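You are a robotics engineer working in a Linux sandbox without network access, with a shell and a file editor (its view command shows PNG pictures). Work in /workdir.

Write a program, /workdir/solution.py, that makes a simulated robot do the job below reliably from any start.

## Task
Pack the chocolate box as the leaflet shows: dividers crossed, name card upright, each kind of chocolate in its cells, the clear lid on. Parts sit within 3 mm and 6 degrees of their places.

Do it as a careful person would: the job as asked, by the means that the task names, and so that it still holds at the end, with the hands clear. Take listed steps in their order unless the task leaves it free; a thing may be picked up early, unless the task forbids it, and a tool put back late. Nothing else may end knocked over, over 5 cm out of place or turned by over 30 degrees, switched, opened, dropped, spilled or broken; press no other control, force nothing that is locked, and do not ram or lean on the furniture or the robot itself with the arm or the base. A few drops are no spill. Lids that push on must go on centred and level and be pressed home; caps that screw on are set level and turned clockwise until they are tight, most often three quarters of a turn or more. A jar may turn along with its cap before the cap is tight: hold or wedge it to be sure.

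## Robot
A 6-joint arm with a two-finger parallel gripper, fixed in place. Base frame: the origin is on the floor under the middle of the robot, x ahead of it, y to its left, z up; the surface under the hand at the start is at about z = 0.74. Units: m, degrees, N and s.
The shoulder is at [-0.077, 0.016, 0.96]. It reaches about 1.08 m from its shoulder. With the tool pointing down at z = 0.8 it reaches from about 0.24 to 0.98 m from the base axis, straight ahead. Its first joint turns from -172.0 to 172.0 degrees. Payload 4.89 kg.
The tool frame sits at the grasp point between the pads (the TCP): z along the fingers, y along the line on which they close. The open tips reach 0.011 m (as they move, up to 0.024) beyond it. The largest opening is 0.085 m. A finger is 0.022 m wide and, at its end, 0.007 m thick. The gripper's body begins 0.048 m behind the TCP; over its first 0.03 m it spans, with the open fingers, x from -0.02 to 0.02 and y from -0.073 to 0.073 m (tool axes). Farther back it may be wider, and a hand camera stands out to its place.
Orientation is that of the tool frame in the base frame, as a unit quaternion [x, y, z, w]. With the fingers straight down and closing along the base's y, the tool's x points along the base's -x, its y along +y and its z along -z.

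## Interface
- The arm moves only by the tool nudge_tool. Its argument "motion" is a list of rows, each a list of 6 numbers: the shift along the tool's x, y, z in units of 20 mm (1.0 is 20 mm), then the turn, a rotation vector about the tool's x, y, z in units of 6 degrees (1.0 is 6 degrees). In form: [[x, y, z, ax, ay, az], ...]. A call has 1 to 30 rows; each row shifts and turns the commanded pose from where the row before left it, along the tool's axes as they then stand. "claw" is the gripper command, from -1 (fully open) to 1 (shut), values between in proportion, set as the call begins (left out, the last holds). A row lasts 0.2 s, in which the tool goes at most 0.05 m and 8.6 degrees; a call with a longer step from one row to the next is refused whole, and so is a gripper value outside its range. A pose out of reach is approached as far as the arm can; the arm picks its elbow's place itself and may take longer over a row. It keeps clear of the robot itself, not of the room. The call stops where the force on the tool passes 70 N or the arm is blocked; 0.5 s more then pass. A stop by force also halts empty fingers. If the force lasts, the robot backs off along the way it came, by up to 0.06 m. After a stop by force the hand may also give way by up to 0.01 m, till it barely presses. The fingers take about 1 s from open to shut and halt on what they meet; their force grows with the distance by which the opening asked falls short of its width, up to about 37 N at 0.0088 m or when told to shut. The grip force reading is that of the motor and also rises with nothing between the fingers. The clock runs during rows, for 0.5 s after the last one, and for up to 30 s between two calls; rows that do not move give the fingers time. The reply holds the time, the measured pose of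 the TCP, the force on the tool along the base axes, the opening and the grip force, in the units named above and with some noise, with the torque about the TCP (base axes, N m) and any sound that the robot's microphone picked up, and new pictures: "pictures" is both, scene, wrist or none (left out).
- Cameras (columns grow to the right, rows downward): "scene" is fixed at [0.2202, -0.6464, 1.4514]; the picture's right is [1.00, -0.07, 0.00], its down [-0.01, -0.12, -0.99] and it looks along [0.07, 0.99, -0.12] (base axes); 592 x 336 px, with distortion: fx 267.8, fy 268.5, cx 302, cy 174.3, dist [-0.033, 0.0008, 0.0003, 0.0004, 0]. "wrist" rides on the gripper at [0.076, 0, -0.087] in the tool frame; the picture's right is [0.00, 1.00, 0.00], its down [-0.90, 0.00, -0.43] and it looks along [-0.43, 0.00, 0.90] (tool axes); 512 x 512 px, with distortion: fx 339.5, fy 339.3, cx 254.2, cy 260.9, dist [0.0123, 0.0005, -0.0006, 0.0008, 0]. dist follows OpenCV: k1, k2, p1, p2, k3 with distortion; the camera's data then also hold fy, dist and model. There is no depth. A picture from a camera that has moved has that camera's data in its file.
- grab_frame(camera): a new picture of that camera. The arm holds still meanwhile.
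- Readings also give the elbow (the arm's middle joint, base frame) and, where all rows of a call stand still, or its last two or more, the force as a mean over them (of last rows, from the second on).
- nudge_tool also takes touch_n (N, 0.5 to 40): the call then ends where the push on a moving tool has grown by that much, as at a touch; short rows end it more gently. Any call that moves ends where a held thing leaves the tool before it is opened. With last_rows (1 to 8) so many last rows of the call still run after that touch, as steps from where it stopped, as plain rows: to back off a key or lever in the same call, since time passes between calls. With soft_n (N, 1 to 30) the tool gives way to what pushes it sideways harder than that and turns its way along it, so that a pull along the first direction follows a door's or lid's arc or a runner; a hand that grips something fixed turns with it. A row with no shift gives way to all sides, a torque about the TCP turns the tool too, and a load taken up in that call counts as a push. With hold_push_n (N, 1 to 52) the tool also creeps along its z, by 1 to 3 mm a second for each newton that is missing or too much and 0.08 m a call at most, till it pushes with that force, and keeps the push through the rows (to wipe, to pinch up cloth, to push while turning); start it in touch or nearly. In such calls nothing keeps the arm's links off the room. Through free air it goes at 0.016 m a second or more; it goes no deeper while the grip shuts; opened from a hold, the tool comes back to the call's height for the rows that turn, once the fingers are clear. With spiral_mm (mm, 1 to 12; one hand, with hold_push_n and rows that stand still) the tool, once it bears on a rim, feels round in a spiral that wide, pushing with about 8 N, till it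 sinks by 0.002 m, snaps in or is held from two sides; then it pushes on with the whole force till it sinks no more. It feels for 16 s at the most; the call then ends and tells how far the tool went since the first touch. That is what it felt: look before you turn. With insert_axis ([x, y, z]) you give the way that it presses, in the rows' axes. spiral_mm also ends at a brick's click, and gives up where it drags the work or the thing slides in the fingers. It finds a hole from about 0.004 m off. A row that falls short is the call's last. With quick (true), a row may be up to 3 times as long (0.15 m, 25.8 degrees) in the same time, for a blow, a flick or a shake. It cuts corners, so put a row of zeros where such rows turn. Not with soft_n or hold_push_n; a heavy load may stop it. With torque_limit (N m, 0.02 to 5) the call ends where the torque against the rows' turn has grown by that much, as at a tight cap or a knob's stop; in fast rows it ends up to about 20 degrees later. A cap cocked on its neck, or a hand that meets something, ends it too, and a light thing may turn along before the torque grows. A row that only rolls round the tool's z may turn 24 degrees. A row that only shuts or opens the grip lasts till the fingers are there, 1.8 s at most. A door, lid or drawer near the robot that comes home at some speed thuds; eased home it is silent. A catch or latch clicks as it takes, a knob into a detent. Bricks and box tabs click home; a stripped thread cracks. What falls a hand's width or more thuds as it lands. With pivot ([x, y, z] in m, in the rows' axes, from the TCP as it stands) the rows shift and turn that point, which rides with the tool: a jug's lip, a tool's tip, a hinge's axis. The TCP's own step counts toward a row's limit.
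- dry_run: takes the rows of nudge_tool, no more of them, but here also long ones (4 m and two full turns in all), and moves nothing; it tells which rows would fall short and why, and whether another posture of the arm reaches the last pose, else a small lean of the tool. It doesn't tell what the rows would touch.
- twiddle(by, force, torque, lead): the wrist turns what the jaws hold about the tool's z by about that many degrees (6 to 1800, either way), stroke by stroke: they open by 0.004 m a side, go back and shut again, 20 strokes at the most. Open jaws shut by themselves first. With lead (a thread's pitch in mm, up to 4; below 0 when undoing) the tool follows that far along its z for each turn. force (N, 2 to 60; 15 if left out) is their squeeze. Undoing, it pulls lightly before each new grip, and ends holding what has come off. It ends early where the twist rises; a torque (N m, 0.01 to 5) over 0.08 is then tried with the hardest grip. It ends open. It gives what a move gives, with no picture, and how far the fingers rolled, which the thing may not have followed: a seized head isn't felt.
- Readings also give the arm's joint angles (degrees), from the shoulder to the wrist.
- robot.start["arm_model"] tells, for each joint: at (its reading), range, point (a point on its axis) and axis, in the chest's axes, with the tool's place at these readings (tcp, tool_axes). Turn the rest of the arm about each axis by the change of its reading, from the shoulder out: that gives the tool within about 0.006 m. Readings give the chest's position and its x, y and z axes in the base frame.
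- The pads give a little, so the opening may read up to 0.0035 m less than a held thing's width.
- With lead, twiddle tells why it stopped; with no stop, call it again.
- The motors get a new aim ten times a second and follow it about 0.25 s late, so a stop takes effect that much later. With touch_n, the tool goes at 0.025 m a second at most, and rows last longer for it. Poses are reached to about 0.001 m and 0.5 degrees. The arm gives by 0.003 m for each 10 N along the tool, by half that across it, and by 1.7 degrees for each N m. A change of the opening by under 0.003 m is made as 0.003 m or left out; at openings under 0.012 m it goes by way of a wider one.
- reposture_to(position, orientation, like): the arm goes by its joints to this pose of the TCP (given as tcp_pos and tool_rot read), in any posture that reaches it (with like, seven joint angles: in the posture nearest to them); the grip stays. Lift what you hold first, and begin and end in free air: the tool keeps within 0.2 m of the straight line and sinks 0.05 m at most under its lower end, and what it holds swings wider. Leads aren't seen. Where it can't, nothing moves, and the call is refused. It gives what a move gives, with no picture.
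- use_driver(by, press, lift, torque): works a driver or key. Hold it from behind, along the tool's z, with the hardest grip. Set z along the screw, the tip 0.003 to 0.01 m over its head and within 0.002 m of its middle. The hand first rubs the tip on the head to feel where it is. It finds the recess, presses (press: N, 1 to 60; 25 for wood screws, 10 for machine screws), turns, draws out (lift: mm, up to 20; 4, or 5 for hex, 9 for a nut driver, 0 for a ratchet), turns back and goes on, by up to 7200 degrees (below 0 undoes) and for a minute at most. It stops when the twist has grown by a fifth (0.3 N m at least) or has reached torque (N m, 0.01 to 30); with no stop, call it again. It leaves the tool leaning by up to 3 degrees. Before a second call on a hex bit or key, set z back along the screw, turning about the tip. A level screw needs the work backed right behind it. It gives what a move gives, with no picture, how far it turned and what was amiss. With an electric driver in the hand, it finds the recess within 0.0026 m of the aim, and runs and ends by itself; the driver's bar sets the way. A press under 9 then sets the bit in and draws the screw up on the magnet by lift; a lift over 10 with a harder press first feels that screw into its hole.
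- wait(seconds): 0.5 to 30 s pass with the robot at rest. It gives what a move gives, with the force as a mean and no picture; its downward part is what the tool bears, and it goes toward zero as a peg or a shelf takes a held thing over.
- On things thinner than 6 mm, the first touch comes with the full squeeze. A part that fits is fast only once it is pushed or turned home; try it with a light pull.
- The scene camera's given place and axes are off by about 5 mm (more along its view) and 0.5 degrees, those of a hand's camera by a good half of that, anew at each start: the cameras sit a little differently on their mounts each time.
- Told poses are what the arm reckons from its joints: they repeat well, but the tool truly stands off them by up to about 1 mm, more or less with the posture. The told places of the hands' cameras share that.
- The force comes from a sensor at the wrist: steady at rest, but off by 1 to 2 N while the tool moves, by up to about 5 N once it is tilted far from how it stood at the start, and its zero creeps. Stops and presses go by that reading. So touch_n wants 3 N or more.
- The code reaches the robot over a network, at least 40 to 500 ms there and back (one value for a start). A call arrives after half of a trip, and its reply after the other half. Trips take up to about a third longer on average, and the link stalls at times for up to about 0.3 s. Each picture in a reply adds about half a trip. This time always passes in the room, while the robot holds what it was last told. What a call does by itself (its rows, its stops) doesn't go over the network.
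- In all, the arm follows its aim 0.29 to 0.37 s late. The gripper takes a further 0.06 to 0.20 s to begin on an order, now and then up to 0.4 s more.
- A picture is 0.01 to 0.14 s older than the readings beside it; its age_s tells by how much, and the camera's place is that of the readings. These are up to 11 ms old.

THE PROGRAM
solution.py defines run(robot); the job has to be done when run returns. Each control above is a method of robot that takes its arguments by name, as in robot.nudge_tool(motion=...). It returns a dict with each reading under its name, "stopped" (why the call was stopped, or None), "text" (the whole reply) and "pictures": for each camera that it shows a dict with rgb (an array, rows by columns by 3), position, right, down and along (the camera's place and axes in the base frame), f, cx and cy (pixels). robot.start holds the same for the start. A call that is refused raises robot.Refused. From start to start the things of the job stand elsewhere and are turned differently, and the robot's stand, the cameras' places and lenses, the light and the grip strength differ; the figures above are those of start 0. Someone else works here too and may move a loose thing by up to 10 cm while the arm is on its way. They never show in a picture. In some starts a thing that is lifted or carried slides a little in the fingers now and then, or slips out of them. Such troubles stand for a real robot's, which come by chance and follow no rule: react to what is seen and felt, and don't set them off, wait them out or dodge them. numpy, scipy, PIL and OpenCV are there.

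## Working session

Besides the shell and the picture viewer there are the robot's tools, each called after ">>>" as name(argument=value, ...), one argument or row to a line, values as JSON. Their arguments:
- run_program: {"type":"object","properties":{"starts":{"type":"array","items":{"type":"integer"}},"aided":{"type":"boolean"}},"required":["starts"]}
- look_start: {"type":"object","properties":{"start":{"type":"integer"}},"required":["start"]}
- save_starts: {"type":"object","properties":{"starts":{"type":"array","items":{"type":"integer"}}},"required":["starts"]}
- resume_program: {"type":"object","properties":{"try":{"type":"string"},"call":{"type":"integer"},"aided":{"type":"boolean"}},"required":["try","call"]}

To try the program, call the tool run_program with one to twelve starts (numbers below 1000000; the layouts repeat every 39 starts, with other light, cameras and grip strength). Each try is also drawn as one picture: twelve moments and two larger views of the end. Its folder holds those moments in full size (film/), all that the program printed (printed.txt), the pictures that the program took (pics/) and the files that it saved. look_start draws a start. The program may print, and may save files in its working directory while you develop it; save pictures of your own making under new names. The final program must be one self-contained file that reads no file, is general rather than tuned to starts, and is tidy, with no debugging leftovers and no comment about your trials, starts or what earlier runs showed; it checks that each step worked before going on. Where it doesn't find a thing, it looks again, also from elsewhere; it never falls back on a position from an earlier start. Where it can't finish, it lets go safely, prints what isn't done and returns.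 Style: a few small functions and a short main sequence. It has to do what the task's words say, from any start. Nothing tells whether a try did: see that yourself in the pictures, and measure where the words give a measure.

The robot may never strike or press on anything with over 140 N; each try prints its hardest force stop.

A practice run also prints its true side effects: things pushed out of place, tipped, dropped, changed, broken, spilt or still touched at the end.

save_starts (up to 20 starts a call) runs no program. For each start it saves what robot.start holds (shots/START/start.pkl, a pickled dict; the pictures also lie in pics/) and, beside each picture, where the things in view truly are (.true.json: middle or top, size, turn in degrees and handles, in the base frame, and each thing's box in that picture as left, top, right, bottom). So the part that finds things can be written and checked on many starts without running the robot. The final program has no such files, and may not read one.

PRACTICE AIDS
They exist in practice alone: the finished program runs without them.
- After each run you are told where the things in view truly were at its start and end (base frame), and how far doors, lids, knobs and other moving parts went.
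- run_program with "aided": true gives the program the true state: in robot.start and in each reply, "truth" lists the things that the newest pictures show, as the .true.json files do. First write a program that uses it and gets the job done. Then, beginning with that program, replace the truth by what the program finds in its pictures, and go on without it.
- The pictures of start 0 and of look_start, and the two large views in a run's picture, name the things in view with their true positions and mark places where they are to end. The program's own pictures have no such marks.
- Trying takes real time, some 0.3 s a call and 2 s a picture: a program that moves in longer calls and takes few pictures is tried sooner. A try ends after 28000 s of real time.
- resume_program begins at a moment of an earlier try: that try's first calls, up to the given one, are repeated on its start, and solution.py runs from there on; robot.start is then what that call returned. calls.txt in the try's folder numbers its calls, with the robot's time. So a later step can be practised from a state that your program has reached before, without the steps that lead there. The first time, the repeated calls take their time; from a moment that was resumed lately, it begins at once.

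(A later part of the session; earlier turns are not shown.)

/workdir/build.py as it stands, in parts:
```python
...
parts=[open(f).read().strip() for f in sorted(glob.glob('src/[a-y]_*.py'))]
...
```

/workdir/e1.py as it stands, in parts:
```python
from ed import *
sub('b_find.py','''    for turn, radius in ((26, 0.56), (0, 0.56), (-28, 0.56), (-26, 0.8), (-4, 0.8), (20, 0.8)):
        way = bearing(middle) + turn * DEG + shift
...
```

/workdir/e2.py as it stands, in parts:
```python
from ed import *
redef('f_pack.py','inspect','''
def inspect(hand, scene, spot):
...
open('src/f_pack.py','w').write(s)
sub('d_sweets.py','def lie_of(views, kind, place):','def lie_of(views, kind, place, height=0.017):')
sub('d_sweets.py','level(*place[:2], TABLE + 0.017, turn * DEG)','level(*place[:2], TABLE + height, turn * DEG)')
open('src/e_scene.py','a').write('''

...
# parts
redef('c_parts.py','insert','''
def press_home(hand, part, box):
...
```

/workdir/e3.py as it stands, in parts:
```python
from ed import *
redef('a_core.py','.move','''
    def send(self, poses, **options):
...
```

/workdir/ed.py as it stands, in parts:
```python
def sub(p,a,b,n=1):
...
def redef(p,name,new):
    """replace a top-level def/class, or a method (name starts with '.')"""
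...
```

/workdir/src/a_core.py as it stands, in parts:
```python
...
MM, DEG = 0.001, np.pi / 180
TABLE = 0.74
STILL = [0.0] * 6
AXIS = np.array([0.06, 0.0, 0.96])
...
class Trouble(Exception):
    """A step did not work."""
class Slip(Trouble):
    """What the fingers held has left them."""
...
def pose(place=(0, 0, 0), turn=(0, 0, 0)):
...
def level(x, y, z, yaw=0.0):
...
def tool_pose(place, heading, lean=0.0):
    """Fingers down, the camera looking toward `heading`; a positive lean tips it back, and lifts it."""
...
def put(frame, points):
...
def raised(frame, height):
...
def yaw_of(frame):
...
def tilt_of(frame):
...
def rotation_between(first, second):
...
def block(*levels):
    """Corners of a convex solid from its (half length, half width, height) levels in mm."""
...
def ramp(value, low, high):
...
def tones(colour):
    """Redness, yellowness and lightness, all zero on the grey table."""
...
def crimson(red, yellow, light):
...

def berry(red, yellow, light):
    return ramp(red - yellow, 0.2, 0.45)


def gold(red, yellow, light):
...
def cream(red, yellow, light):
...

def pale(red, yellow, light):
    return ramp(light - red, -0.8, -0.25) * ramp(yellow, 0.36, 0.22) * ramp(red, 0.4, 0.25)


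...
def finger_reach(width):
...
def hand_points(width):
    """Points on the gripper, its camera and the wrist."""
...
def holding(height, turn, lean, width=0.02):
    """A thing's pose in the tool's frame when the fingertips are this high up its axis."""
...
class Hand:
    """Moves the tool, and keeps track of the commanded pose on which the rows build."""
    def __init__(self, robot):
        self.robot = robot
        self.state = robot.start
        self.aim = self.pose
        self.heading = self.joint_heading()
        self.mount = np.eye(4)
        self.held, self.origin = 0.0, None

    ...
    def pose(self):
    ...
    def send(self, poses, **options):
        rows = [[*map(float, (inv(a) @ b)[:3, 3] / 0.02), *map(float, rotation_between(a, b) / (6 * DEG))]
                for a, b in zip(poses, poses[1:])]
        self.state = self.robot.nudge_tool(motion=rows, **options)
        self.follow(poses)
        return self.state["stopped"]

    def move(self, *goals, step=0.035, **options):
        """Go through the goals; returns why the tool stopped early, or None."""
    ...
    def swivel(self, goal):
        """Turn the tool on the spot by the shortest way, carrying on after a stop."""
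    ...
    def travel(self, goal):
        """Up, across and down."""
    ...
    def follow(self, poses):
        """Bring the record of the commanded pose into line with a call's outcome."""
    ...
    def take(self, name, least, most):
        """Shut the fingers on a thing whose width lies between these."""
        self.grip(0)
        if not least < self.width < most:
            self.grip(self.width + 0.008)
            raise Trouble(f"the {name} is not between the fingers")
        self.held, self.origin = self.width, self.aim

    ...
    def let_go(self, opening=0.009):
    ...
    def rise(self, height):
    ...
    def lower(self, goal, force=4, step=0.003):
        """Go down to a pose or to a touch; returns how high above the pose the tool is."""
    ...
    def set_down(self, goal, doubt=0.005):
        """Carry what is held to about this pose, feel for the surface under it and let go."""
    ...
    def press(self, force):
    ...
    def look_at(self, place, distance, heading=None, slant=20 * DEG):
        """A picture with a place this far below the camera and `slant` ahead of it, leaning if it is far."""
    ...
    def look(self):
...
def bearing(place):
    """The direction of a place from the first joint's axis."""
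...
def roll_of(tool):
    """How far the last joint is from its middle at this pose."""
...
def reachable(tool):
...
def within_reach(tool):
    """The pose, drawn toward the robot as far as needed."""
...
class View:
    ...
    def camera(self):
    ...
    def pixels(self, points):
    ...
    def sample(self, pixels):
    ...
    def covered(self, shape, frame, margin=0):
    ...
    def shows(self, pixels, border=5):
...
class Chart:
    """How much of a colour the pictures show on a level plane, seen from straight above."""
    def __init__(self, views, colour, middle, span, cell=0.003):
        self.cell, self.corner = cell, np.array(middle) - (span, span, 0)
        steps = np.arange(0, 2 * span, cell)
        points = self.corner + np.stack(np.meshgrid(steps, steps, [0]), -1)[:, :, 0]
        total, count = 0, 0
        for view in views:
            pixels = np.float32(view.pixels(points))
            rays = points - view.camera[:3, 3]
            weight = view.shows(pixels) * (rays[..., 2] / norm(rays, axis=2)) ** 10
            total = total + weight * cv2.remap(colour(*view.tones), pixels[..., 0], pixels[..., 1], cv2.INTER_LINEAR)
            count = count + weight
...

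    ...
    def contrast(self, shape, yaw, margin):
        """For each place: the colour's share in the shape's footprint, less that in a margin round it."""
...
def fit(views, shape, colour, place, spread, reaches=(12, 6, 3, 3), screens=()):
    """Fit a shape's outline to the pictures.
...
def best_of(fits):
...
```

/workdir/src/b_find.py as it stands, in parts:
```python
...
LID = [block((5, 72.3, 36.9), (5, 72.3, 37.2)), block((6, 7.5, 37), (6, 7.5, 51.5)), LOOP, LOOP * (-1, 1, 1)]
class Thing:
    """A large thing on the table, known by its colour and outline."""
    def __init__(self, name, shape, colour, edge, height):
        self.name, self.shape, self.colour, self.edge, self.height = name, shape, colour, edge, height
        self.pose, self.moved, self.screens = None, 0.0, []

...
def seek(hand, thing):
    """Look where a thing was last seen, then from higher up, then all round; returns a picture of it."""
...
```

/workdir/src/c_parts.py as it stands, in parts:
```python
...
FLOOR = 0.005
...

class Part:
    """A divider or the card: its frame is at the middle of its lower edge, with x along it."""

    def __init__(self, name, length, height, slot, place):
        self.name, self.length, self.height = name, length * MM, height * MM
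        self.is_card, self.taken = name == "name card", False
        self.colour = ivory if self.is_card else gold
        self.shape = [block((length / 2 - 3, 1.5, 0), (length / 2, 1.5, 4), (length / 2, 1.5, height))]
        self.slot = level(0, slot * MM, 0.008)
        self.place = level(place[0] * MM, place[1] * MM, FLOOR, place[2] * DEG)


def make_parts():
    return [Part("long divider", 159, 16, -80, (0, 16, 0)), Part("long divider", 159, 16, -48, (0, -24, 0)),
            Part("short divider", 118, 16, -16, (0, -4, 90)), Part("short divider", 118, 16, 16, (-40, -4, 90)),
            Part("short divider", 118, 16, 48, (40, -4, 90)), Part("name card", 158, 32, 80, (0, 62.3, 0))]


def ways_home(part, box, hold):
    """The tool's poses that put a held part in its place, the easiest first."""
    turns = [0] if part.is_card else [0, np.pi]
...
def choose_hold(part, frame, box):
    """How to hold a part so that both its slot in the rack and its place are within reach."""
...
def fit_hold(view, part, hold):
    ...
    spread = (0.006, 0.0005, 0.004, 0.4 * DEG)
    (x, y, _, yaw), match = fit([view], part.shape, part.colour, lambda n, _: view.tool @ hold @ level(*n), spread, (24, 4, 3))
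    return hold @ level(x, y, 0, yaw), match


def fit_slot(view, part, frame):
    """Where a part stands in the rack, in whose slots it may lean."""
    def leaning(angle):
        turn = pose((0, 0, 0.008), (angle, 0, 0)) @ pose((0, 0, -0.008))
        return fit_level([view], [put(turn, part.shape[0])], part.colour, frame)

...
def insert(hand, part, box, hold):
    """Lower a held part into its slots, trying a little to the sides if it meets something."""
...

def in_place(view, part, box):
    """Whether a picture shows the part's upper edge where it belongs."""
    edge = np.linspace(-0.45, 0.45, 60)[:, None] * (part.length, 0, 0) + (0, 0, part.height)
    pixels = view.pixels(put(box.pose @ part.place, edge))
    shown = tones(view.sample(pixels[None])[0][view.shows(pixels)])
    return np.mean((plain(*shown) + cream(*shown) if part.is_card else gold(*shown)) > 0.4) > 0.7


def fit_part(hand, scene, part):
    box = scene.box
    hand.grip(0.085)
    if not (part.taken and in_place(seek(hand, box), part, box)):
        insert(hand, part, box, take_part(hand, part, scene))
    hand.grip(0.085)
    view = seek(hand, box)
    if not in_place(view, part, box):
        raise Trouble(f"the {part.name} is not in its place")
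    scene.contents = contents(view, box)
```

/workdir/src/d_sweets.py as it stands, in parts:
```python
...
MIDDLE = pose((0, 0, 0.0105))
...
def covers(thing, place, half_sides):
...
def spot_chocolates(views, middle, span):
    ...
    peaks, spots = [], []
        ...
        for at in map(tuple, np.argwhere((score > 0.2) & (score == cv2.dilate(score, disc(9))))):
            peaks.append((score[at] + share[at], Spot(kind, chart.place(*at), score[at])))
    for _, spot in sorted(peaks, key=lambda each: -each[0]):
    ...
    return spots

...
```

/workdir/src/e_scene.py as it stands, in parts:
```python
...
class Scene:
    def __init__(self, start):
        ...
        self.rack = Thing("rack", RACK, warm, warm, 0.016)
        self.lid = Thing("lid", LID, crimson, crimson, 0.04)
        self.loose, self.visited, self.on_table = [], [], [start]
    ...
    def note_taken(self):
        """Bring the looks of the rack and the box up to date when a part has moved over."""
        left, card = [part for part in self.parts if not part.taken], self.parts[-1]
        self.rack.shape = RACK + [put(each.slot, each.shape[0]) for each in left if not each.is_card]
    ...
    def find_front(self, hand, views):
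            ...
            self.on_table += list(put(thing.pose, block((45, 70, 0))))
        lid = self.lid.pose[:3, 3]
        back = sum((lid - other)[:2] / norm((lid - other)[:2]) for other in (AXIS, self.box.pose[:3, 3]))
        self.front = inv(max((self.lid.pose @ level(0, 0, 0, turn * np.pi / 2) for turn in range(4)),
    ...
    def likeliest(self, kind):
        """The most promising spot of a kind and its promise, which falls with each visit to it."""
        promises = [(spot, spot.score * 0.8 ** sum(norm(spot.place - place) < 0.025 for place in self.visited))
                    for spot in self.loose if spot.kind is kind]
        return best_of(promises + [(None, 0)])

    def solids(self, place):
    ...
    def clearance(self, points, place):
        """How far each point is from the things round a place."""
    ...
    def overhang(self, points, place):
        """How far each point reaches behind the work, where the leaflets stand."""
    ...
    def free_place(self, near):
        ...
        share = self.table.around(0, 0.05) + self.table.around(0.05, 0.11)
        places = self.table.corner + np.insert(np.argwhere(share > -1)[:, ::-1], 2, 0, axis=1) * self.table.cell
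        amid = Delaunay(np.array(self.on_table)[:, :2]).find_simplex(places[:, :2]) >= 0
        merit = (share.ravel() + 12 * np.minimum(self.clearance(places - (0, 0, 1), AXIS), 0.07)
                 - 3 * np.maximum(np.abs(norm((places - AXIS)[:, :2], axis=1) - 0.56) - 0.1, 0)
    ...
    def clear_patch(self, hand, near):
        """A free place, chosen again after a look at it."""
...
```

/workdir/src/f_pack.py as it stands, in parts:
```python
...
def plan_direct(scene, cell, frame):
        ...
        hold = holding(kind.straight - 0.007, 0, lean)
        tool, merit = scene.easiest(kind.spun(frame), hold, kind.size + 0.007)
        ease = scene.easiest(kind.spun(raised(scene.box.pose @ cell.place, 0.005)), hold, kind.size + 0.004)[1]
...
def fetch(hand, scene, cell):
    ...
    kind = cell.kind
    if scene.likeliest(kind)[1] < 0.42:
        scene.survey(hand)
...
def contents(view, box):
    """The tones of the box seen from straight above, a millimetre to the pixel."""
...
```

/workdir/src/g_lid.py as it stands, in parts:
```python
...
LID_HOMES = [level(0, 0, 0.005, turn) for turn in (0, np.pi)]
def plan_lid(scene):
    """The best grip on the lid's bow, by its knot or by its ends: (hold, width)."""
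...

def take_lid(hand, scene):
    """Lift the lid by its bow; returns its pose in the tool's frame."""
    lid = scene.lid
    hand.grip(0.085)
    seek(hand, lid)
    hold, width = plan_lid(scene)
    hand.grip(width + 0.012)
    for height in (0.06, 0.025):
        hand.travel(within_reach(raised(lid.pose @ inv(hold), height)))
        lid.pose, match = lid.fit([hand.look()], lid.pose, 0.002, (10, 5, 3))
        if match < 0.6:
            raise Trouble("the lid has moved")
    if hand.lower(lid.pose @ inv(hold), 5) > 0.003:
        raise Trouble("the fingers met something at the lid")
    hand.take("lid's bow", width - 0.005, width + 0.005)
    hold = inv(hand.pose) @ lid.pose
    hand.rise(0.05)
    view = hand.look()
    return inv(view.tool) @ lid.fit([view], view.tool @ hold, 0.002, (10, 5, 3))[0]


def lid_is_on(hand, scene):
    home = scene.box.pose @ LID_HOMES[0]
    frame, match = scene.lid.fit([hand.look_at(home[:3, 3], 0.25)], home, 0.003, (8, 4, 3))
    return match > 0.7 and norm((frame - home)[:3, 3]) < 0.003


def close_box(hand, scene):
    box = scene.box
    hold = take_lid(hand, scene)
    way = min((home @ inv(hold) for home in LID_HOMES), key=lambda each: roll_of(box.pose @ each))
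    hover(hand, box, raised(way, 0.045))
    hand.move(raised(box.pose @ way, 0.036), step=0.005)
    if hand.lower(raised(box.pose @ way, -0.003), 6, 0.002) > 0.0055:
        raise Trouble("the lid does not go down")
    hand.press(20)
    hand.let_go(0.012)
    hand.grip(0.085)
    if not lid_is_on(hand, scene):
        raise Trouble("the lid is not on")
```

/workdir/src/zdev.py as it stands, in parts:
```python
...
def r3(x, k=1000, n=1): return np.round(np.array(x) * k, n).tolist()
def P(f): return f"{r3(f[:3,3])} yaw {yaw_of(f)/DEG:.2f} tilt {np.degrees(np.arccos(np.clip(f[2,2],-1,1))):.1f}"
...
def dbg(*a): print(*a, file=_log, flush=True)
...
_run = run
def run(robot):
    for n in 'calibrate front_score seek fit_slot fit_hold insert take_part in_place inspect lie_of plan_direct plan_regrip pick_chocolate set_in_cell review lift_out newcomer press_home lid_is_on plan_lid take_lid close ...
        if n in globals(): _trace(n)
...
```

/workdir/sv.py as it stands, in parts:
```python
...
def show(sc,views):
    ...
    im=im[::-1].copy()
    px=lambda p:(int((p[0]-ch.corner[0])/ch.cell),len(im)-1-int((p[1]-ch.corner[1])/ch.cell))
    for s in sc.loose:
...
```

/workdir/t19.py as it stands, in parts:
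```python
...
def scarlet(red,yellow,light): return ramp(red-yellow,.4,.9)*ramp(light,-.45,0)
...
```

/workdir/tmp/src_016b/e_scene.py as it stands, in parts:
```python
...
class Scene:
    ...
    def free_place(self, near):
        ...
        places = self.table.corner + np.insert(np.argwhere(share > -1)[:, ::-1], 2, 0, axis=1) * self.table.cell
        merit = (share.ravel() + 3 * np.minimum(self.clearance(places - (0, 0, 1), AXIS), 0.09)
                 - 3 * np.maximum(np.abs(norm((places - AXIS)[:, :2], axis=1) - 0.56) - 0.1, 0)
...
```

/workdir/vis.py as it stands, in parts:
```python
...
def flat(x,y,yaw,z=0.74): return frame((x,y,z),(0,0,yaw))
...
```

```bash
cd /workdir && cat > e4.py <<'E'
from ed import *
# ---- core
sub('a_core.py','''def berry(''','''def scarlet(red, yellow, light):
    return crimson(red, yellow, light) * ramp(red + light, 0.6, 1.2)


def berry(''')
sub('a_core.py','''def pale(''','''def paper(red, yellow, light):
    return cream(red, yellow, light) * ramp(yellow, 0.36, 0.26)


def pale(''')
sub('a_core.py','self.held, self.origin = 0.0, None','self.held, self.origin, self.trail = 0.0, None, []')
sub('a_core.py','self.held, self.origin = self.width, self.aim','self.held, self.origin, self.trail = self.width, self.aim, [self.aim[:3, 3]]')
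sub('a_core.py','''        self.follow(poses)
        return self.state["stopped"]''','''        self.follow(poses)
        if self.held:
            self.trail.append(self.aim[:3, 3])
        return self.state["stopped"]''')
redef('a_core.py','.best','''
    def best(self, shape, yaws, weight=1):
        """The level pose in which the shape stands out most, and by how much."""
        peaks = [(*cv2.minMaxLoc(self.contrast(shape, yaw, 0.012) * weight)[1::2], yaw) for yaw in yaws]
        score, at, yaw = max(peaks)
        return level(*self.points[at[::-1]][:2], TABLE, yaw), score
''')
redef('a_core.py','.place','')
sub('a_core.py','''        self.cell, self.corner = cell, np.array(middle) - (span, span, 0)
        steps = np.arange(0, 2 * span, cell)
        points = self.corner + np.stack(np.meshgrid(steps, steps, [0]), -1)[:, :, 0]
''','''        steps = np.arange(-span, span, cell)
        self.cell, self.points = cell, middle + np.stack(np.meshgrid(steps, steps, [0]), -1)[:, :, 0]
''')
sub('a_core.py','''            pixels = np.float32(view.pixels(points))
            rays = points - view.camera[:3, 3]''','''            pixels = np.float32(view.pixels(self.points))
            rays = self.points - view.camera[:3, 3]''')
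sub('d_sweets.py','chart.place(*at)','chart.points[at]')
sub('e_scene.py','''self.table.corner + np.insert(np.argwhere(share > -1)[:, ::-1], 2, 0, axis=1) * self.table.cell''','self.table.points.reshape(-1, 3)')
sub('b_find.py','''        self.pose, self.moved, self.screens = None, 0.0, []''','''        self.pose, self.moved, self.screens, self.trail = None, 0.0, [], []''')
# ---- parts
redef('c_parts.py','Part','''
class Part:
    """A divider or the card: its frame is at the middle of its lower edge, with x along it.

    `marks` are its notches, or the berries on the card's front; `trail` is where it was last carried.
    """

    def __init__(self, name, length, height, marks, slot, place):
        self.name, self.length, self.height = name, length * MM, height * MM
        self.is_card, self.marks = name == "name card", np.array(marks) * MM
        self.colour, self.edge = (paper, ivory) if self.is_card else (gold, gold)
        self.shape = [block((length / 2 - 3, 1.5, 0), (length / 2, 1.5, 4), (length / 2, 1.5, height))]
        self.middle = pose((0, 0, self.height / 2))
        self.slot = level(0, slot * MM, 0.008)
        self.place = level(place[0] * MM, place[1] * MM, FLOOR, place[2] * DEG)
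        self.trail, self.fitted = [], False
''')
redef('c_parts.py','make_parts','''
def make_parts():
    long = ("long divider", 159, 16, [(x, 0, 12.5) for x in (-40, 0, 40)])
    short = ("short divider", 118, 16, [(x, 0, 3.5) for x in (-20, 20)])
    card = ("name card", 158, 32, [(x, -1.5, 22.5) for x in (-63.5, 63.5)])
    return [Part(*long, -80, (0, 16, 0)), Part(*long, -48, (0, -24, 0)), Part(*short, -16, (0, -4, 90)),
            Part(*short, 16, (-40, -4, 90)), Part(*short, 48, (40, -4, 90)), Part(*card, 80, (0, 62.3, 0))]
''')
sub('c_parts.py','part.shape, part.colour, lambda','part.shape, part.edge, lambda')
sub('c_parts.py','[put(turn, part.shape[0])], part.colour, frame)','[put(turn, part.shape[0])], part.edge, frame)')
redef('c_parts.py','take_part','''
def take_part(hand, scene, part, frame):
    """Lift a standing part by its upper edge; returns its pose in the tool's frame."""
    hold = choose_hold(part, frame, scene.box.pose)
    part.trail = [frame[:3, 3]]
    hand.grip(0.018)
    for height in (0.04, 0.022):
        hand.travel(raised(frame @ inv(hold), height))
        frame, match = fit_slot(hand.look(), part, frame)
        if match < 0.5:
            raise Trouble(f"the {part.name} is not where it stood")
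    if hand.lower(frame @ inv(hold), 6, 0.004) > 0.003:
        raise Trouble(f"the fingers met something at the {part.name}")
    hand.take(part.name, 0.001, 0.006)
    hold[[0, 2], 3] = (inv(hand.pose) @ frame)[[0, 2], 3]
    part.trail = hand.trail
    scene.note_taken()
    hand.rise(0.03)
    return hold
''')
redef('c_parts.py','in_place','''
def in_place(view, part, box):
    """Whether a picture shows the part's upper edge where it belongs."""
    half, top = part.length / 2 / MM, part.height / MM
    upper, rest = block((half, 1.5, top - 6), (half, 1.5, top)), block((half + 6, 1.5, 0), (half + 6, 1.5, top - 3))
    shift, match = fit([view], [upper], part.edge, lambda n, _: box.pose @ part.place @ level(*n), (0.002, MM, MM), (5, 3), [rest])
    dbg('PLACE', part.name, r3(shift), round(match, 2))
    return match > 0.65 and norm(shift) < 0.003
''')
redef('c_parts.py','fit_part','''
def fit_part(hand, scene, part):
    hand.grip(0.085)
    seek(hand, scene.rack)
    frame = recover(hand, scene, part) if part.trail else scene.rack.pose @ part.slot
    insert(hand, part, scene.box, take_part(hand, scene, part, frame))
    hand.grip(0.085)
    view = seek(hand, scene.box)
    if not in_place(view, part, scene.box):
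        raise Trouble(f"the {part.name} is not in its place")
    part.fitted, scene.contents = True, contents(view, scene.box)
''')
sub('e_scene.py','if not part.taken]','if not part.trail]')
# ---- scene
redef('e_scene.py','.solids','''
    def standing(self):
        """The parts that are known to stand in the rack or in the box, with their poses."""
        return ([(part, self.rack.pose @ part.slot) for part in self.parts if not part.trail]
                + [(part, self.box.pose @ part.place) for part in self.parts if part.fitted])

    def solids(self, place):
        """What the hand may meet on its way to a place: (pose, half length, half width, rounding, height) in mm."""
        box, lid = self.box.pose, self.lid.pose
        solids = [(self.rack.pose, 45, 97, 0, 14), (lid, 88, 72, 0, 37), (lid, 34, 11, 0, 54), (box, 88, 72, 0, 5)]
        solids += [(box @ level(x * MM, y * MM, 0), length, width, 0, 22.7) for side in (-1, 1)
                   for x, y, length, width in ((80 * side, 0, 4, 68), (0, 66 * side, 84, 2))]
        solids += [(frame, part.length / 2 / MM, 1.5, 0, part.height / MM) for part, frame in self.standing()]
        small = [(box @ cell.place, *((12.5, 12.5, 0) if cell.kind.square else (0, 0, 13.5)), 25)
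                 for cell in self.cells if cell.filled]
        small += [(level(*spot.place[:2], TABLE), 0, 0, 18, 37) for spot in self.loose if spot.score > 0.3]
        solids += [solid for solid in small if norm((solid[0][:3, 3] - place)[:2]) > 0.018]
        above_cells = self.parts[-1].fitted and covers(self.box, place, (84, 68))
        return [solid for solid in solids if not above_cells or solid[0][2, 3] + solid[-1] * MM > TABLE + 0.023]
''')
redef('e_scene.py','.easiest','''
    def easiest(self, frames, hold, width, load=None):
        """Of the tool's poses that have a held thing at one of these frames: the one with most room, and its merit."""
        tools = [frame @ inv(hold) for frame in frames]
        tools = [tool for tool in tools if tool[2, 2] < -np.cos(48.5 * DEG) and abs(tool[2, 1]) < 0.55 and reachable(tool)]
        if not tools:
            return None, -np.inf
        place = put(frames[0], MIDDLE[:3, 3])
        shape = hand_points(width) if load is None else np.vstack([hand_points(width), put(hold, load)])
        points = np.array([put(tool, shape) for tool in tools])
        room = (np.minimum(self.clearance(points, place).min(1), 0.006 if load is None else 0.03)
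                - 0.3 * self.overhang(points, place).max(1) - np.maximum(TABLE - points[..., 2].min(1), 0))
        merits = [gap / MM - 0.5 * roll_of(tool) - 10 * abs(tool[2, 1]) for tool, gap in zip(tools, room)]
        return best_of(zip(tools, merits))
''')
sub('e_scene.py','AXIS), 0.07)','AXIS), 0.09)')
sub('e_scene.py','''        promises = [(spot, spot.score * 0.8 ** sum(norm(spot.place - place) < 0.025 for place in self.visited))
                    for spot in self.loose if spot.kind is kind]
        return best_of(promises + [(None, 0)])
''','''        promises = [(spot, spot.score * 0.8 ** self.visits(spot.place, 0.025)) for spot in self.loose if spot.kind is kind]
        return best_of(promises + [(None, 0)])

    def visits(self, place, radius):
        return sum(norm(place - other) < radius for other in self.visited)
''')
sub('f_pack.py','[1] < 0.42','[1] < 0.62')
open('src/h_fallen.py','w').write('''# ---------------------------------------------------------------- what has slipped out of the fingers

def tipped(angle):
    return pose(turn=(angle * DEG, 0, 0))


def masked(view, scene):
    """The picture with the standing parts hidden, so that they are not mistaken for a fallen one."""
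    view.hidden |= view.covered([put(frame, part.shape[0]) for part, frame in scene.standing()], np.eye(4), 4)
    return view


def sightings(hand, scene, thing, colour, footprints, height):
    """Level poses near a thing's trail in which its colour fills one of these footprints, the clearest first."""
    ends = np.linspace(thing.trail[0], thing.trail[-1], 9) * (1, 1, 0) + (0, 0, TABLE + height)
    turn = (0, 40, -40)[len(scene.visited) % 3] * DEG
    views = [masked(hand.look_at(place, 0.34, bearing(place) + side * 0.4 + turn), scene) for side, place in zip((-1, 0, 1), ends[::4])]
    charts = [Chart([view], colour, ends[4], 0.2 + norm(ends[0] - ends[4]), 0.002) for view in views]
    points = charts[0].points
    weight = ramp(norm(points[..., None, :] - ends, axis=-1).min(-1), 0.2, 0.08) * ramp(put(scene.front, points)[..., 1], 0.1, 0.05)
    for _ in range(4):
        frame, _ = best_of(chart.best(shape, np.arange(0, 180, 4) * DEG, weight) for chart in charts for shape in footprints)
        yield frame
        weight = weight * (norm(put(inv(frame), points)[..., :2] * (0.3, 1), axis=-1) > 0.02)


def find_fallen(hand, scene, thing, colour, footprints, guesses):
    """The pose of a thing that may lie any way, and the pictures that show it; `guesses` are relative to a sighting."""
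    hand.grip(0.085)
    scene.visited.append(thing.trail[-1])
    for sighting in sightings(hand, scene, thing, colour[0], footprints, colour[2]):
        place = raised(sighting, colour[2])[:3, 3]
        views = [masked(hand.look_at(place, 0.21, bearing(place) + turn * DEG, slant * DEG), scene)
                 for turn, slant in ((-70, 30), (0, 36), (0, 8), (70, 30))]
        frame, match = best_of(fit_free(views, thing.shape, colour[1], sighting @ guess) for guess in guesses)
        if match > 0.55:
            return frame, views
    raise Trouble(f"the {thing.name} is not to be seen")


def fit_free(views, shape, colour, guess):
    """A thing's pose near a guess, turning about the middle of its corners, and how well it fits."""
    middle = pose(np.vstack(shape).mean(0))

    def place(numbers, _=None):
        return guess @ middle @ pose(numbers[:3], numbers[3:]) @ inv(middle)

    numbers, match = fit(views, shape, colour, place, (0.015, 0.01, 0.01, 0.3, 0.1, 0.1), (24, 14, 8, 4, 3))
    seen = np.mean([view.shows(view.pixels(put(place(numbers), np.vstack(shape) * along))) for view in views
                    for along in np.linspace((0, 1, 1), (1, 1, 1), 6)])
    sunk = TABLE - put(place(numbers), np.vstack(shape))[:, 2].min()
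    return place(numbers), match * ramp(seen, 0.1, 0.5) - 0.3 * ramp(sunk, 0.002, 0.006)


def mark_score(views, part, frame):
    """How well the pictures show a part's notches or berries where this pose has them."""
    points = put(frame, part.marks[:, None] + np.linspace(-2, 2, 9)[:, None] * (MM, 0, 0))
    total = 0
    for view in views:
        sight = put(inv(frame), view.camera[:3, 3])
        facing = -sight[1] / norm(sight)
        shown = tones(view.sample(view.pixels(points)))
        marked = berry(*shown).mean(1) if part.is_card else 1 - gold(*shown).min(1)
        weight = ramp(facing if part.is_card else abs(facing), 0.15, 0.7) * view.shows(view.pixels(points[:, 4]))
        total += np.mean(weight * (marked - 0.3))
    return total


def find_part(hand, scene, part):
    """How a part stands or lies that is no longer in its slot."""
    footprints = [part.shape, [put(tipped(90) @ inv(part.middle), part.shape[0])]]
    guesses = [pose((0, 0, height)) @ tipped(roll) @ inv(part.middle) for height in (0.006, 0.022) for roll in range(0, 180, 30)]
    frame, views = find_fallen(hand, scene, part, (part.colour, part.edge, 0.012), footprints, guesses)
    ways = [frame @ part.middle @ level(0, 0, 0, turn) @ tipped(roll) @ inv(part.middle) for turn in (0, np.pi) for roll in (0, 180)]
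    dbg('MARKS', [(round(mark_score(views, part, way), 2), round(way[2, 2], 2)) for way in ways])
    return max(ways, key=lambda way: mark_score(views, part, way) + 0.03 * way[2, 2])


def grips_on(part):
    """Grips on a part, as (fingertips' frame with z toward the tool, width, cost)."""
    for x in np.arange(-60, 61, 15) * MM:
        if abs(x) < part.length / 2 - 0.008:
            start, cost = pose((x, 0, part.height / 2)), 40 * abs(x) + 2 * (abs(x) > MM)
            for side in (0, 180):
                for askew in (0, -15, 15, -30, 30):
                    yield start @ tipped(side) @ pose((0, 0, part.height / 2 - 0.007)) @ tipped(askew), 0.003, cost + abs(askew) / 8
                for askew in (0, -12, 12):
                    yield start @ tipped(side + 90) @ pose((0, 0, -0.001)) @ tipped(askew), part.height, cost + abs(askew) / 5


def plan_rescue(scene, part, frame):
    """The best grip on a part as it lies: (tool, hold, width), merit."""
    options = []
    for grip, width, cost in grips_on(part):
        for turn, lean in ((0, 0), (np.pi, 0), (0, -14), (np.pi, -14)) if (frame @ grip)[2, 2] > 0.7 else ():
            hold = holding(0.011 * abs(np.sin(lean * DEG)), turn, lean * DEG, width) @ inv(grip)
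            tool, merit = scene.easiest([frame], hold, width + 0.011)
            if tool is not None:
                options.append(((tool, hold, width), merit - cost - abs(lean) / 7 - 3 * scene.visits(tool[:3, 3], 0.01)))
    if not options:
        raise Trouble(f"the {part.name} is out of reach")
    return best_of(options)[0]


def topple(hand, part, hold, place):
    """Turn a grip by the edges into one by the faces; returns the new hold.

    With the tool pointing a little upward and the fingers eased, the part falls flat onto the lower finger.
    """
    side = -np.sign(hold[1, 2])
    way = bearing(place)
    upright = tool_pose(put(level(*AXIS[:2], TABLE, way), (0.5, 0, 0.25)), way - side * np.pi / 2)
    hand.travel(upright)
    hand.swivel(upright @ tipped(112 * side))
    hand.grip(hand.width + 0.006)
    hand.grip(0)
    hand.swivel(upright)
    if hand.width < 0.001:
        raise Slip("it slipped out of the fingers")
    hand.held = hand.width
    return pose((0, 0, finger_reach(0.003) - 0.002)) @ tipped(90 * side) @ pose(turn=rotation_between(np.eye(4), hold))


def set_up(hand, scene, part, frame):
    """Take a part as it lies and set it on a free patch: on its lower edge if that can be, else flat."""
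    patch = scene.clear_patch(hand, frame[:3, 3])
    tool, hold, width = plan_rescue(scene, part, frame)
    scene.visited.append(tool[:3, 3])
    hand.grip(width + 0.011 + 0.005 * (width < 0.01))
    hand.travel(within_reach(tool @ pose((0, 0, -0.03))))
    if hand.lower(tool @ pose((0, 0, 0.001)), step=0.002) > 0.008:
        raise Trouble(f"the fingers met something at the {part.name}")
    if hand.state["stopped"]:
        hand.rise(0.0005)
    hand.take(part.name, 0.001, part.height + 0.004)
    part.trail = hand.trail
    hand.rise(0.03)
    if hand.width > part.height - 0.003 and abs(hold[0, 3]) < 0.006:
        hold = topple(hand, part, hold, patch)
    edge = np.linspace(-0.5, 0.5, 12)[:, None] * (part.length, 0, 0) + (0, 0, part.height / 2)
    ends = []
    for roll, cost in ((0, 0), (-150, 40), (-90, 40), (90, 40), (-15, 50), (15, 50), (180, 60), (165, 60)):
        lying = raised(tipped(roll), -put(tipped(roll), part.shape[0])[:, 2].min())
        frames = [level(*patch[:2], TABLE, bearing(patch) + turn * DEG) @ lying for turn in range(-140, -39, 10)]
        end, merit = scene.easiest(frames + [each @ level(0, 0, 0, np.pi) for each in frames if roll], hold, 0.02, edge)
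        ends.append((end, merit - cost))
    if best_of(ends)[0] is None:
        raise Trouble(f"the {part.name} cannot be set down")
    hand.set_down(best_of(ends)[0], 0.012)
    part.trail = [patch]


def recover(hand, scene, part):
    """Find a part that has left its slot and set it on its lower edge if it has fallen; returns its pose."""
    for _ in range(4):
        frame = find_part(hand, scene, part)
        tool, hold, _ = plan_rescue(scene, part, frame)
        if tilt_of(frame) < 9 * DEG and abs(frame[2, 0]) < 0.02 and abs(hold[0, 3]) < 0.006:
            return level(*put(frame, (0, 0, 0.008)) - (0, 0, 0.008), yaw_of(frame))
        set_up(hand, scene, part, frame)
    raise Trouble(f"the {part.name} will not stand")
''')
# ---- lid
s=open('src/g_lid.py').read()
s=s[:s.index('def take_lid')]+'''def take_lid(hand, scene):
    """Lift the lid by its bow; returns its pose in the tool's frame."""
    lid = scene.lid
    hold, width = plan_lid(scene)
    hand.grip(width + 0.012)
    for height in (0.06, 0.025):
        hand.travel(within_reach(raised(lid.pose @ inv(hold), height)))
        lid.pose, match = lid.fit([hand.look()], lid.pose, 0.002, (10, 5, 3))
        if match < 0.5:
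            raise Trouble("the lid has moved")
    if hand.lower(lid.pose @ inv(hold), 5) > 0.005:
        raise Trouble("the fingers met something at the lid")
    hand.take("lid's bow", width - 0.005, width + 0.005)
    lid.trail, hold = hand.trail, inv(hand.pose) @ lid.pose
    hand.rise(0.05)
    view = hand.look()
    return inv(view.tool) @ lid.fit([view], view.tool @ hold, 0.002, (10, 5, 3))[0]


def put_lid_on(hand, scene, hold):
    """Lower the lid over the box, trying a little to the sides if it meets a wall, and press it home."""
    box = scene.box
    home = min((box.pose @ each for each in LID_HOMES), key=lambda each: roll_of(each @ inv(hold)))
    hand.travel(within_reach(raised(home @ inv(hold), 0.045)))
    seen, match = box.fit([hand.look()], box.pose, 0.0007, (6, 3, 3))
    if match < 0.45 or norm((seen - box.pose)[:3, 3]) > 0.005:
        raise Trouble("the box has moved")
    for x, y in ((0, 0), (1.5, 0), (-1.5, 0), (0, 1.5), (0, -1.5)):
        tool = home @ level(x * MM, y * MM, 0) @ inv(hold)
        hand.move(raised(tool, 0.034), step=0.005)
        if hand.lower(raised(tool, -0.003), 6, 0.002) < 0.009:
            hand.press(20)
            return hand.let_go(0.012)
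        hand.move(raised(tool, 0.034), step=0.005)
    raise Trouble("the lid does not go down")


def lid_is_on(hand, scene):
    """Whether the ribbon lies level and square over the box, at the height of a lid that is home."""
    hand.grip(0.085)
    home = scene.box.pose @ LID_HOMES[0]
    place = raised(home, 0.04)[:3, 3]
    views = [hand.look_at(place, 0.2, bearing(place) + turn * DEG, 32 * DEG) for turn in (-70, 0, 70)]
    frame, match = fit_free(views, LID, scarlet, home)
    misses = put(inv(home) @ frame, LID[0]) - LID[0]
    dbg('LIDON', round(match, 2), r3(misses[:4]), tilt_of(frame) / DEG)
    return match > 0.55 and np.abs(misses[:, 2]).max() < 0.002 and np.abs(misses[:, :2]).max() < 0.005


def recover_lid(hand, scene):
    """Find the lid after a failed try; if it lies on the box or against it, put it back where it was at first."""
    lid = scene.lid
    guesses = [raised(tipped(roll), height) for height in (0, 0.025) for roll in (0, -12, 12)]
    lid.pose, _ = find_fallen(hand, scene, lid, (scarlet, scarlet, 0.05), [LID], guesses)
    if lid.pose[2, 3] > TABLE + 0.003:
        hold = take_lid(hand, scene)
        ends = [raised(lid.first, 0) @ turn @ inv(hold) for turn in (np.eye(4), level(0, 0, 0, np.pi))]
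        hand.set_down(min(ends, key=roll_of), 0.008)
        lid.pose = lid.first
    lid.pose, lid.trail = level(*lid.pose[:2, 3], TABLE, yaw_of(lid.pose)), []


def close_box(hand, scene):
    if scene.lid.trail:
        recover_lid(hand, scene)
    pack_chocolates(hand, scene)
    seek(hand, scene.lid)
    put_lid_on(hand, scene, take_lid(hand, scene))
    if not lid_is_on(hand, scene):
        raise Trouble("the lid is not on")
'''
open('src/g_lid.py','w').write(s)
sub('e_scene.py','''        lid = self.lid.pose[:3, 3]
''','''        self.lid.first, lid = self.lid.pose, self.lid.pose[:3, 3]
''')
sub('b_find.py','self.pose, self.moved, self.screens, self.trail = None, 0.0, [], []','self.pose, self.first, self.moved, self.screens, self.trail = None, None, 0.0, [], []')
sub('b_find.py','''self.height = name, shape, colour, edge, height''','''self.height = name, shape, colour, edge, height''')
sub('e_scene.py','Thing("lid", LID, crimson, crimson, 0.04)','Thing("lid", LID, crimson, crimson, 0.04)')
sub('zdev.py','review lift_out','find_part find_fallen plan_rescue topple set_up recover recover_lid put_lid_on review lift_out')
E
python e4.py && sed -i 's/ch.corner\[0\]/ch.points[0,0,0]/; s/ch.corner\[1\]/ch.points[0,0,1]/' sv.py && cat > tmp/drop.py <<'E'
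import random, inspect as _insp
DROP = dict(part=0, sweet=0, lid=0, stop=None, late=False)
_rng = random.Random()
_take, _send = Hand.take, Hand.send
def _take2(self, name, least, most):
    _take(self, name, least, most)
    if not hasattr(self, 'seeded'): _rng.seed(round(self.robot.start['tcp_pos'][0] * 1e4) + DROP.get('seed', 0) + int(self.robot.start['pictures']['wrist']['f'] * 100)); self.seeded = True; self.drops = {}
    by = sys._getframe(1).f_code.co_name; what = 'sweet' if 'choc' in name else 'lid' if 'lid' in name else 'part'
    self.fuse = None
    first = by in ('take_part', 'pick_chocolate', 'take_lid') and sys._getframe(2).f_code.co_name != 'move_aside'
    if first and not getattr(self, 'dropped_last', False) and _rng.random() < DROP[what]:
        self.fuse = _rng.uniform(*DROP.get('span', (0.1, 1.0))); self.dropped_last = True
    elif first: self.dropped_last = False
def _send2(self, poses, **o):
    if getattr(self, 'fuse', None) is not None and self.held and len(poses) > 2 and norm((poses[-1] - poses[0])[:2, 3]) > 0.03:
        k = max(1, int(self.fuse * (len(poses) - 1))); self.fuse = None
        _send(self, poses[:k + 1]); w = self.width
        dbg('DROP at', P(self.aim))
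        self.robot.nudge_tool(motion=[STILL] * 3, claw=float(1 - (w + .012) / .0425)); self.state = self.robot.nudge_tool(motion=[STILL] * 5, claw=1.0)
        if k + 3 < len(poses): _send(self, poses[k:k + 3])
        return None
    return _send(self, poses, **o)
Hand.take, Hand.send = _take2, _send2
def TEST(robot):
    if DROP['stop'] == 'parts':
        global pack_chocolates, close_box
        pack_chocolates = close_box = lambda *a: None
    _run(robot)
E
echo "DROP.update(part=.6, stop='parts')" > tmp/d1.py; python build.py tmp/drop.py tmp/d1.py
```

```text
1632 lines
```

>>> run_program(
  starts=[113,112,116],
)

```text
start 113: the program ran to its end; ended at 598 s after 303 calls; force stops 0; side effects: none; picture: runs/019_start113/film.png
truly, at the start (base frame, m): chocolate box middle [0.457, 0.6, 0.751], turned -8.0 degrees; long divider middle [0.188, 0.511, 0.756], turned -16.0 degrees; long divider middle [0.196, 0.542, 0.756], turned -16.0 degrees; short divider middle [0.205, 0.572, 0.756], turned -16.0 degrees; short divider middle [0.214, 0.603, 0.756], turned -16.0 degrees; short divider middle [0.222, 0.634, 0.756], turned -16.0 degrees; name card middle [0.231, 0.665, 0.764], turned -16.0 degrees; dark chocolate middle [0.42, 0.374, 0.754], turned -40.0 degrees; dark chocolate middle [0.519, 0.387, 0.754], turned -120.0 degrees; dark chocolate middle [0.666, 0.736, 0.754], turned -149.0 degrees; dark chocolate middle [0.615, 0.646, 0.764], turned 20.0 degrees; milk chocolate middle [0.715, 0.598, 0.761], turned -24.0 degrees; milk chocolate middle [0.605, 0.714, 0.751], turned 172.0 degrees; milk chocolate middle [0.521, 0.483, 0.751], turned 39.0 degrees; milk chocolate middle [0.857, 0.62, 0.751], turned -87.0 degrees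; pink chocolate middle [0.623, 0.415, 0.752], turned -161.0 degrees
truly, at the end (base frame, m): chocolate box middle [0.457, 0.601, 0.751], turned -8.0 degrees; long divider middle [0.459, 0.617, 0.753], turned -8.0 degrees; long divider middle [0.454, 0.577, 0.753], turned -8.0 degrees; short divider middle [0.456, 0.598, 0.753], turned 82.0 degrees; short divider middle [0.417, 0.603, 0.753], turned 82.0 degrees; short divider middle [0.496, 0.592, 0.753], turned 82.0 degrees; name card middle [0.466, 0.662, 0.761], turned -8.0 degrees; dark chocolate middle [0.666, 0.736, 0.754], turned -149.0 degrees; dark chocolate middle [0.615, 0.646, 0.764], turned 20.0 degrees; milk chocolate middle [0.715, 0.598, 0.761], turned -24.0 degrees; milk chocolate middle [0.605, 0.714, 0.751], turned 172.0 degrees; milk chocolate middle [0.521, 0.483, 0.751], turned 39.0 degrees; milk chocolate middle [0.857, 0.62, 0.751], turned -87.0 degrees; pink chocolate middle [0.786, 0.484, 0.752], turned 138.0 degrees; white chocolate middle [0.811, 0.727, 0.75], turned 173.0 degrees; white chocolate middle [0.862, 0.557, 0.75], turned -70.0 degrees
Trying again: it slipped out of the fingers
Trying again: it slipped out of the fingers
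Trying again: it slipped out of the fingers
The box is packed.

start 112: the program ran to its end; ended at 774 s after 398 calls; force stops 0; side effects: none; picture: runs/019_start112/film.png
truly, at the start (base frame, m): chocolate box middle [0.781, 0.021, 0.751], turned -90.0 degrees; long divider middle [0.782, 0.317, 0.756], turned -119.0 degrees; long divider middle [0.81, 0.302, 0.756], turned -119.0 degrees; name card middle [0.922, 0.241, 0.764], turned -119.0 degrees; dark chocolate middle [0.862, -0.127, 0.764], turned -99.0 degrees; dark chocolate middle [0.795, -0.419, 0.754], turned -94.0 degrees; dark chocolate middle [0.648, 0.112, 0.754], turned -59.0 degrees; dark chocolate middle [0.686, -0.309, 0.754], turned -139.0 degrees; milk chocolate middle [0.973, -0.088, 0.751], turned -21.0 degrees; milk chocolate middle [0.864, -0.262, 0.761], turned -85.0 degrees; milk chocolate middle [0.767, -0.295, 0.761], turned 139.0 degrees; milk chocolate middle [0.656, -0.06, 0.751], turned -40.0 degrees; pink chocolate middle [0.952, -0.269, 0.752], turned 77.0 degrees; pink chocolate middle [0.566, -0.19, 0.752], turned -171.0 degrees; white chocolate middle [0.943, -0.173, 0.75], turned -52.0 degrees; white chocolate middle [0.594, 0.016, 0.75], turned -98.0 degrees
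truly, at the end (base frame, m): chocolate box middle [0.785, 0.022, 0.751], turned -89.0 degrees; long divider middle [0.802, 0.022, 0.753], turned 91.0 degrees; long divider middle [0.762, 0.021, 0.753], turned 91.0 degrees; short divider middle [0.782, 0.022, 0.753], turned -179.0 degrees; short divider middle [0.781, 0.062, 0.753], turned -179.0 degrees; short divider middle [0.782, -0.019, 0.753], turned -179.0 degrees; name card middle [0.847, 0.022, 0.761], turned -89.0 degrees; dark chocolate middle [0.862, -0.127, 0.764], turned -99.0 degrees; dark chocolate middle [0.795, -0.419, 0.754], turned -94.0 degrees; dark chocolate middle [0.648, 0.112, 0.754], turned -59.0 degrees; dark chocolate middle [0.686, -0.309, 0.754], turned -139.0 degrees; milk chocolate middle [0.973, -0.088, 0.751], turned -21.0 degrees; milk chocolate middle [0.864, -0.262, 0.761], turned -85.0 degrees; milk chocolate middle [0.767, -0.295, 0.761], turned 139.0 degrees; milk chocolate middle [0.656, -0.06, 0.751], turned -40.0 degrees; pink chocolate middle [0.952, -0.269, 0.752], turned 77.0 degrees
Trying again: the long divider is not in its place
Trying again: it slipped out of the fingers
Trying again: it slipped out of the fingers
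Trying again: it slipped out of the fingers
Trying again: it slipped out of the fingers
The box is packed.

start 116: the program ran to its end; ended at 521 s after 268 calls; force stops 0; side effects: none; picture: runs/019_start116/film.png
truly, at the start (base frame, m): chocolate box middle [0.37, 0.604, 0.751], turned 0.0 degrees; long divider middle [0.155, 0.546, 0.756], turned 6.0 degrees; long divider middle [0.152, 0.578, 0.756], turned 6.0 degrees; short divider middle [0.148, 0.61, 0.756], turned 6.0 degrees; short divider middle [0.145, 0.642, 0.756], turned 6.0 degrees; short divider middle [0.141, 0.674, 0.756], turned 6.0 degrees; name card middle [0.138, 0.705, 0.764], turned 6.0 degrees; dark chocolate middle [0.212, 0.457, 0.754], turned -29.0 degrees; dark chocolate middle [0.506, 0.641, 0.764], turned 89.0 degrees; dark chocolate middle [0.619, 0.756, 0.754], turned -175.0 degrees; dark chocolate middle [0.526, 0.752, 0.754], turned -75.0 degrees; milk chocolate middle [0.271, 0.741, 0.751], turned -84.0 degrees; milk chocolate middle [0.551, 0.651, 0.761], turned 53.0 degrees; milk chocolate middle [0.34, 0.456, 0.751], turned 105.0 degrees; milk chocolate middle [0.528, 0.368, 0.751], turned 169.0 degrees; pink chocolate middle [0.271, 0.49, 0.752], turned 142.0 degrees
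truly, at the end (base frame, m): chocolate box middle [0.371, 0.605, 0.751], turned 0.0 degrees; long divider middle [0.371, 0.621, 0.753], turned 0.0 degrees; long divider middle [0.371, 0.581, 0.753], turned 0.0 degrees; short divider middle [0.371, 0.601, 0.753], turned 90.0 degrees; short divider middle [0.331, 0.601, 0.753], turned 91.0 degrees; short divider middle [0.411, 0.602, 0.753], turned 90.0 degrees; name card middle [0.37, 0.667, 0.761], turned 1.0 degrees; dark chocolate middle [0.212, 0.457, 0.754], turned -29.0 degrees; dark chocolate middle [0.506, 0.641, 0.764], turned 89.0 degrees; dark chocolate middle [0.619, 0.756, 0.754], turned -175.0 degrees; dark chocolate middle [0.526, 0.752, 0.754], turned -75.0 degrees; milk chocolate middle [0.271, 0.741, 0.751], turned -84.0 degrees; milk chocolate middle [0.551, 0.651, 0.761], turned 53.0 degrees; milk chocolate middle [0.34, 0.456, 0.751], turned 105.0 degrees; milk chocolate middle [0.528, 0.368, 0.751], turned 169.0 degrees; pink chocolate middle [0.271, 0.49, 0.752], turned 142.0 degrees
Trying again: it slipped out of the fingers
Trying again: it slipped out of the fingers
Trying again: it slipped out of the fingers
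The box is packed.
```

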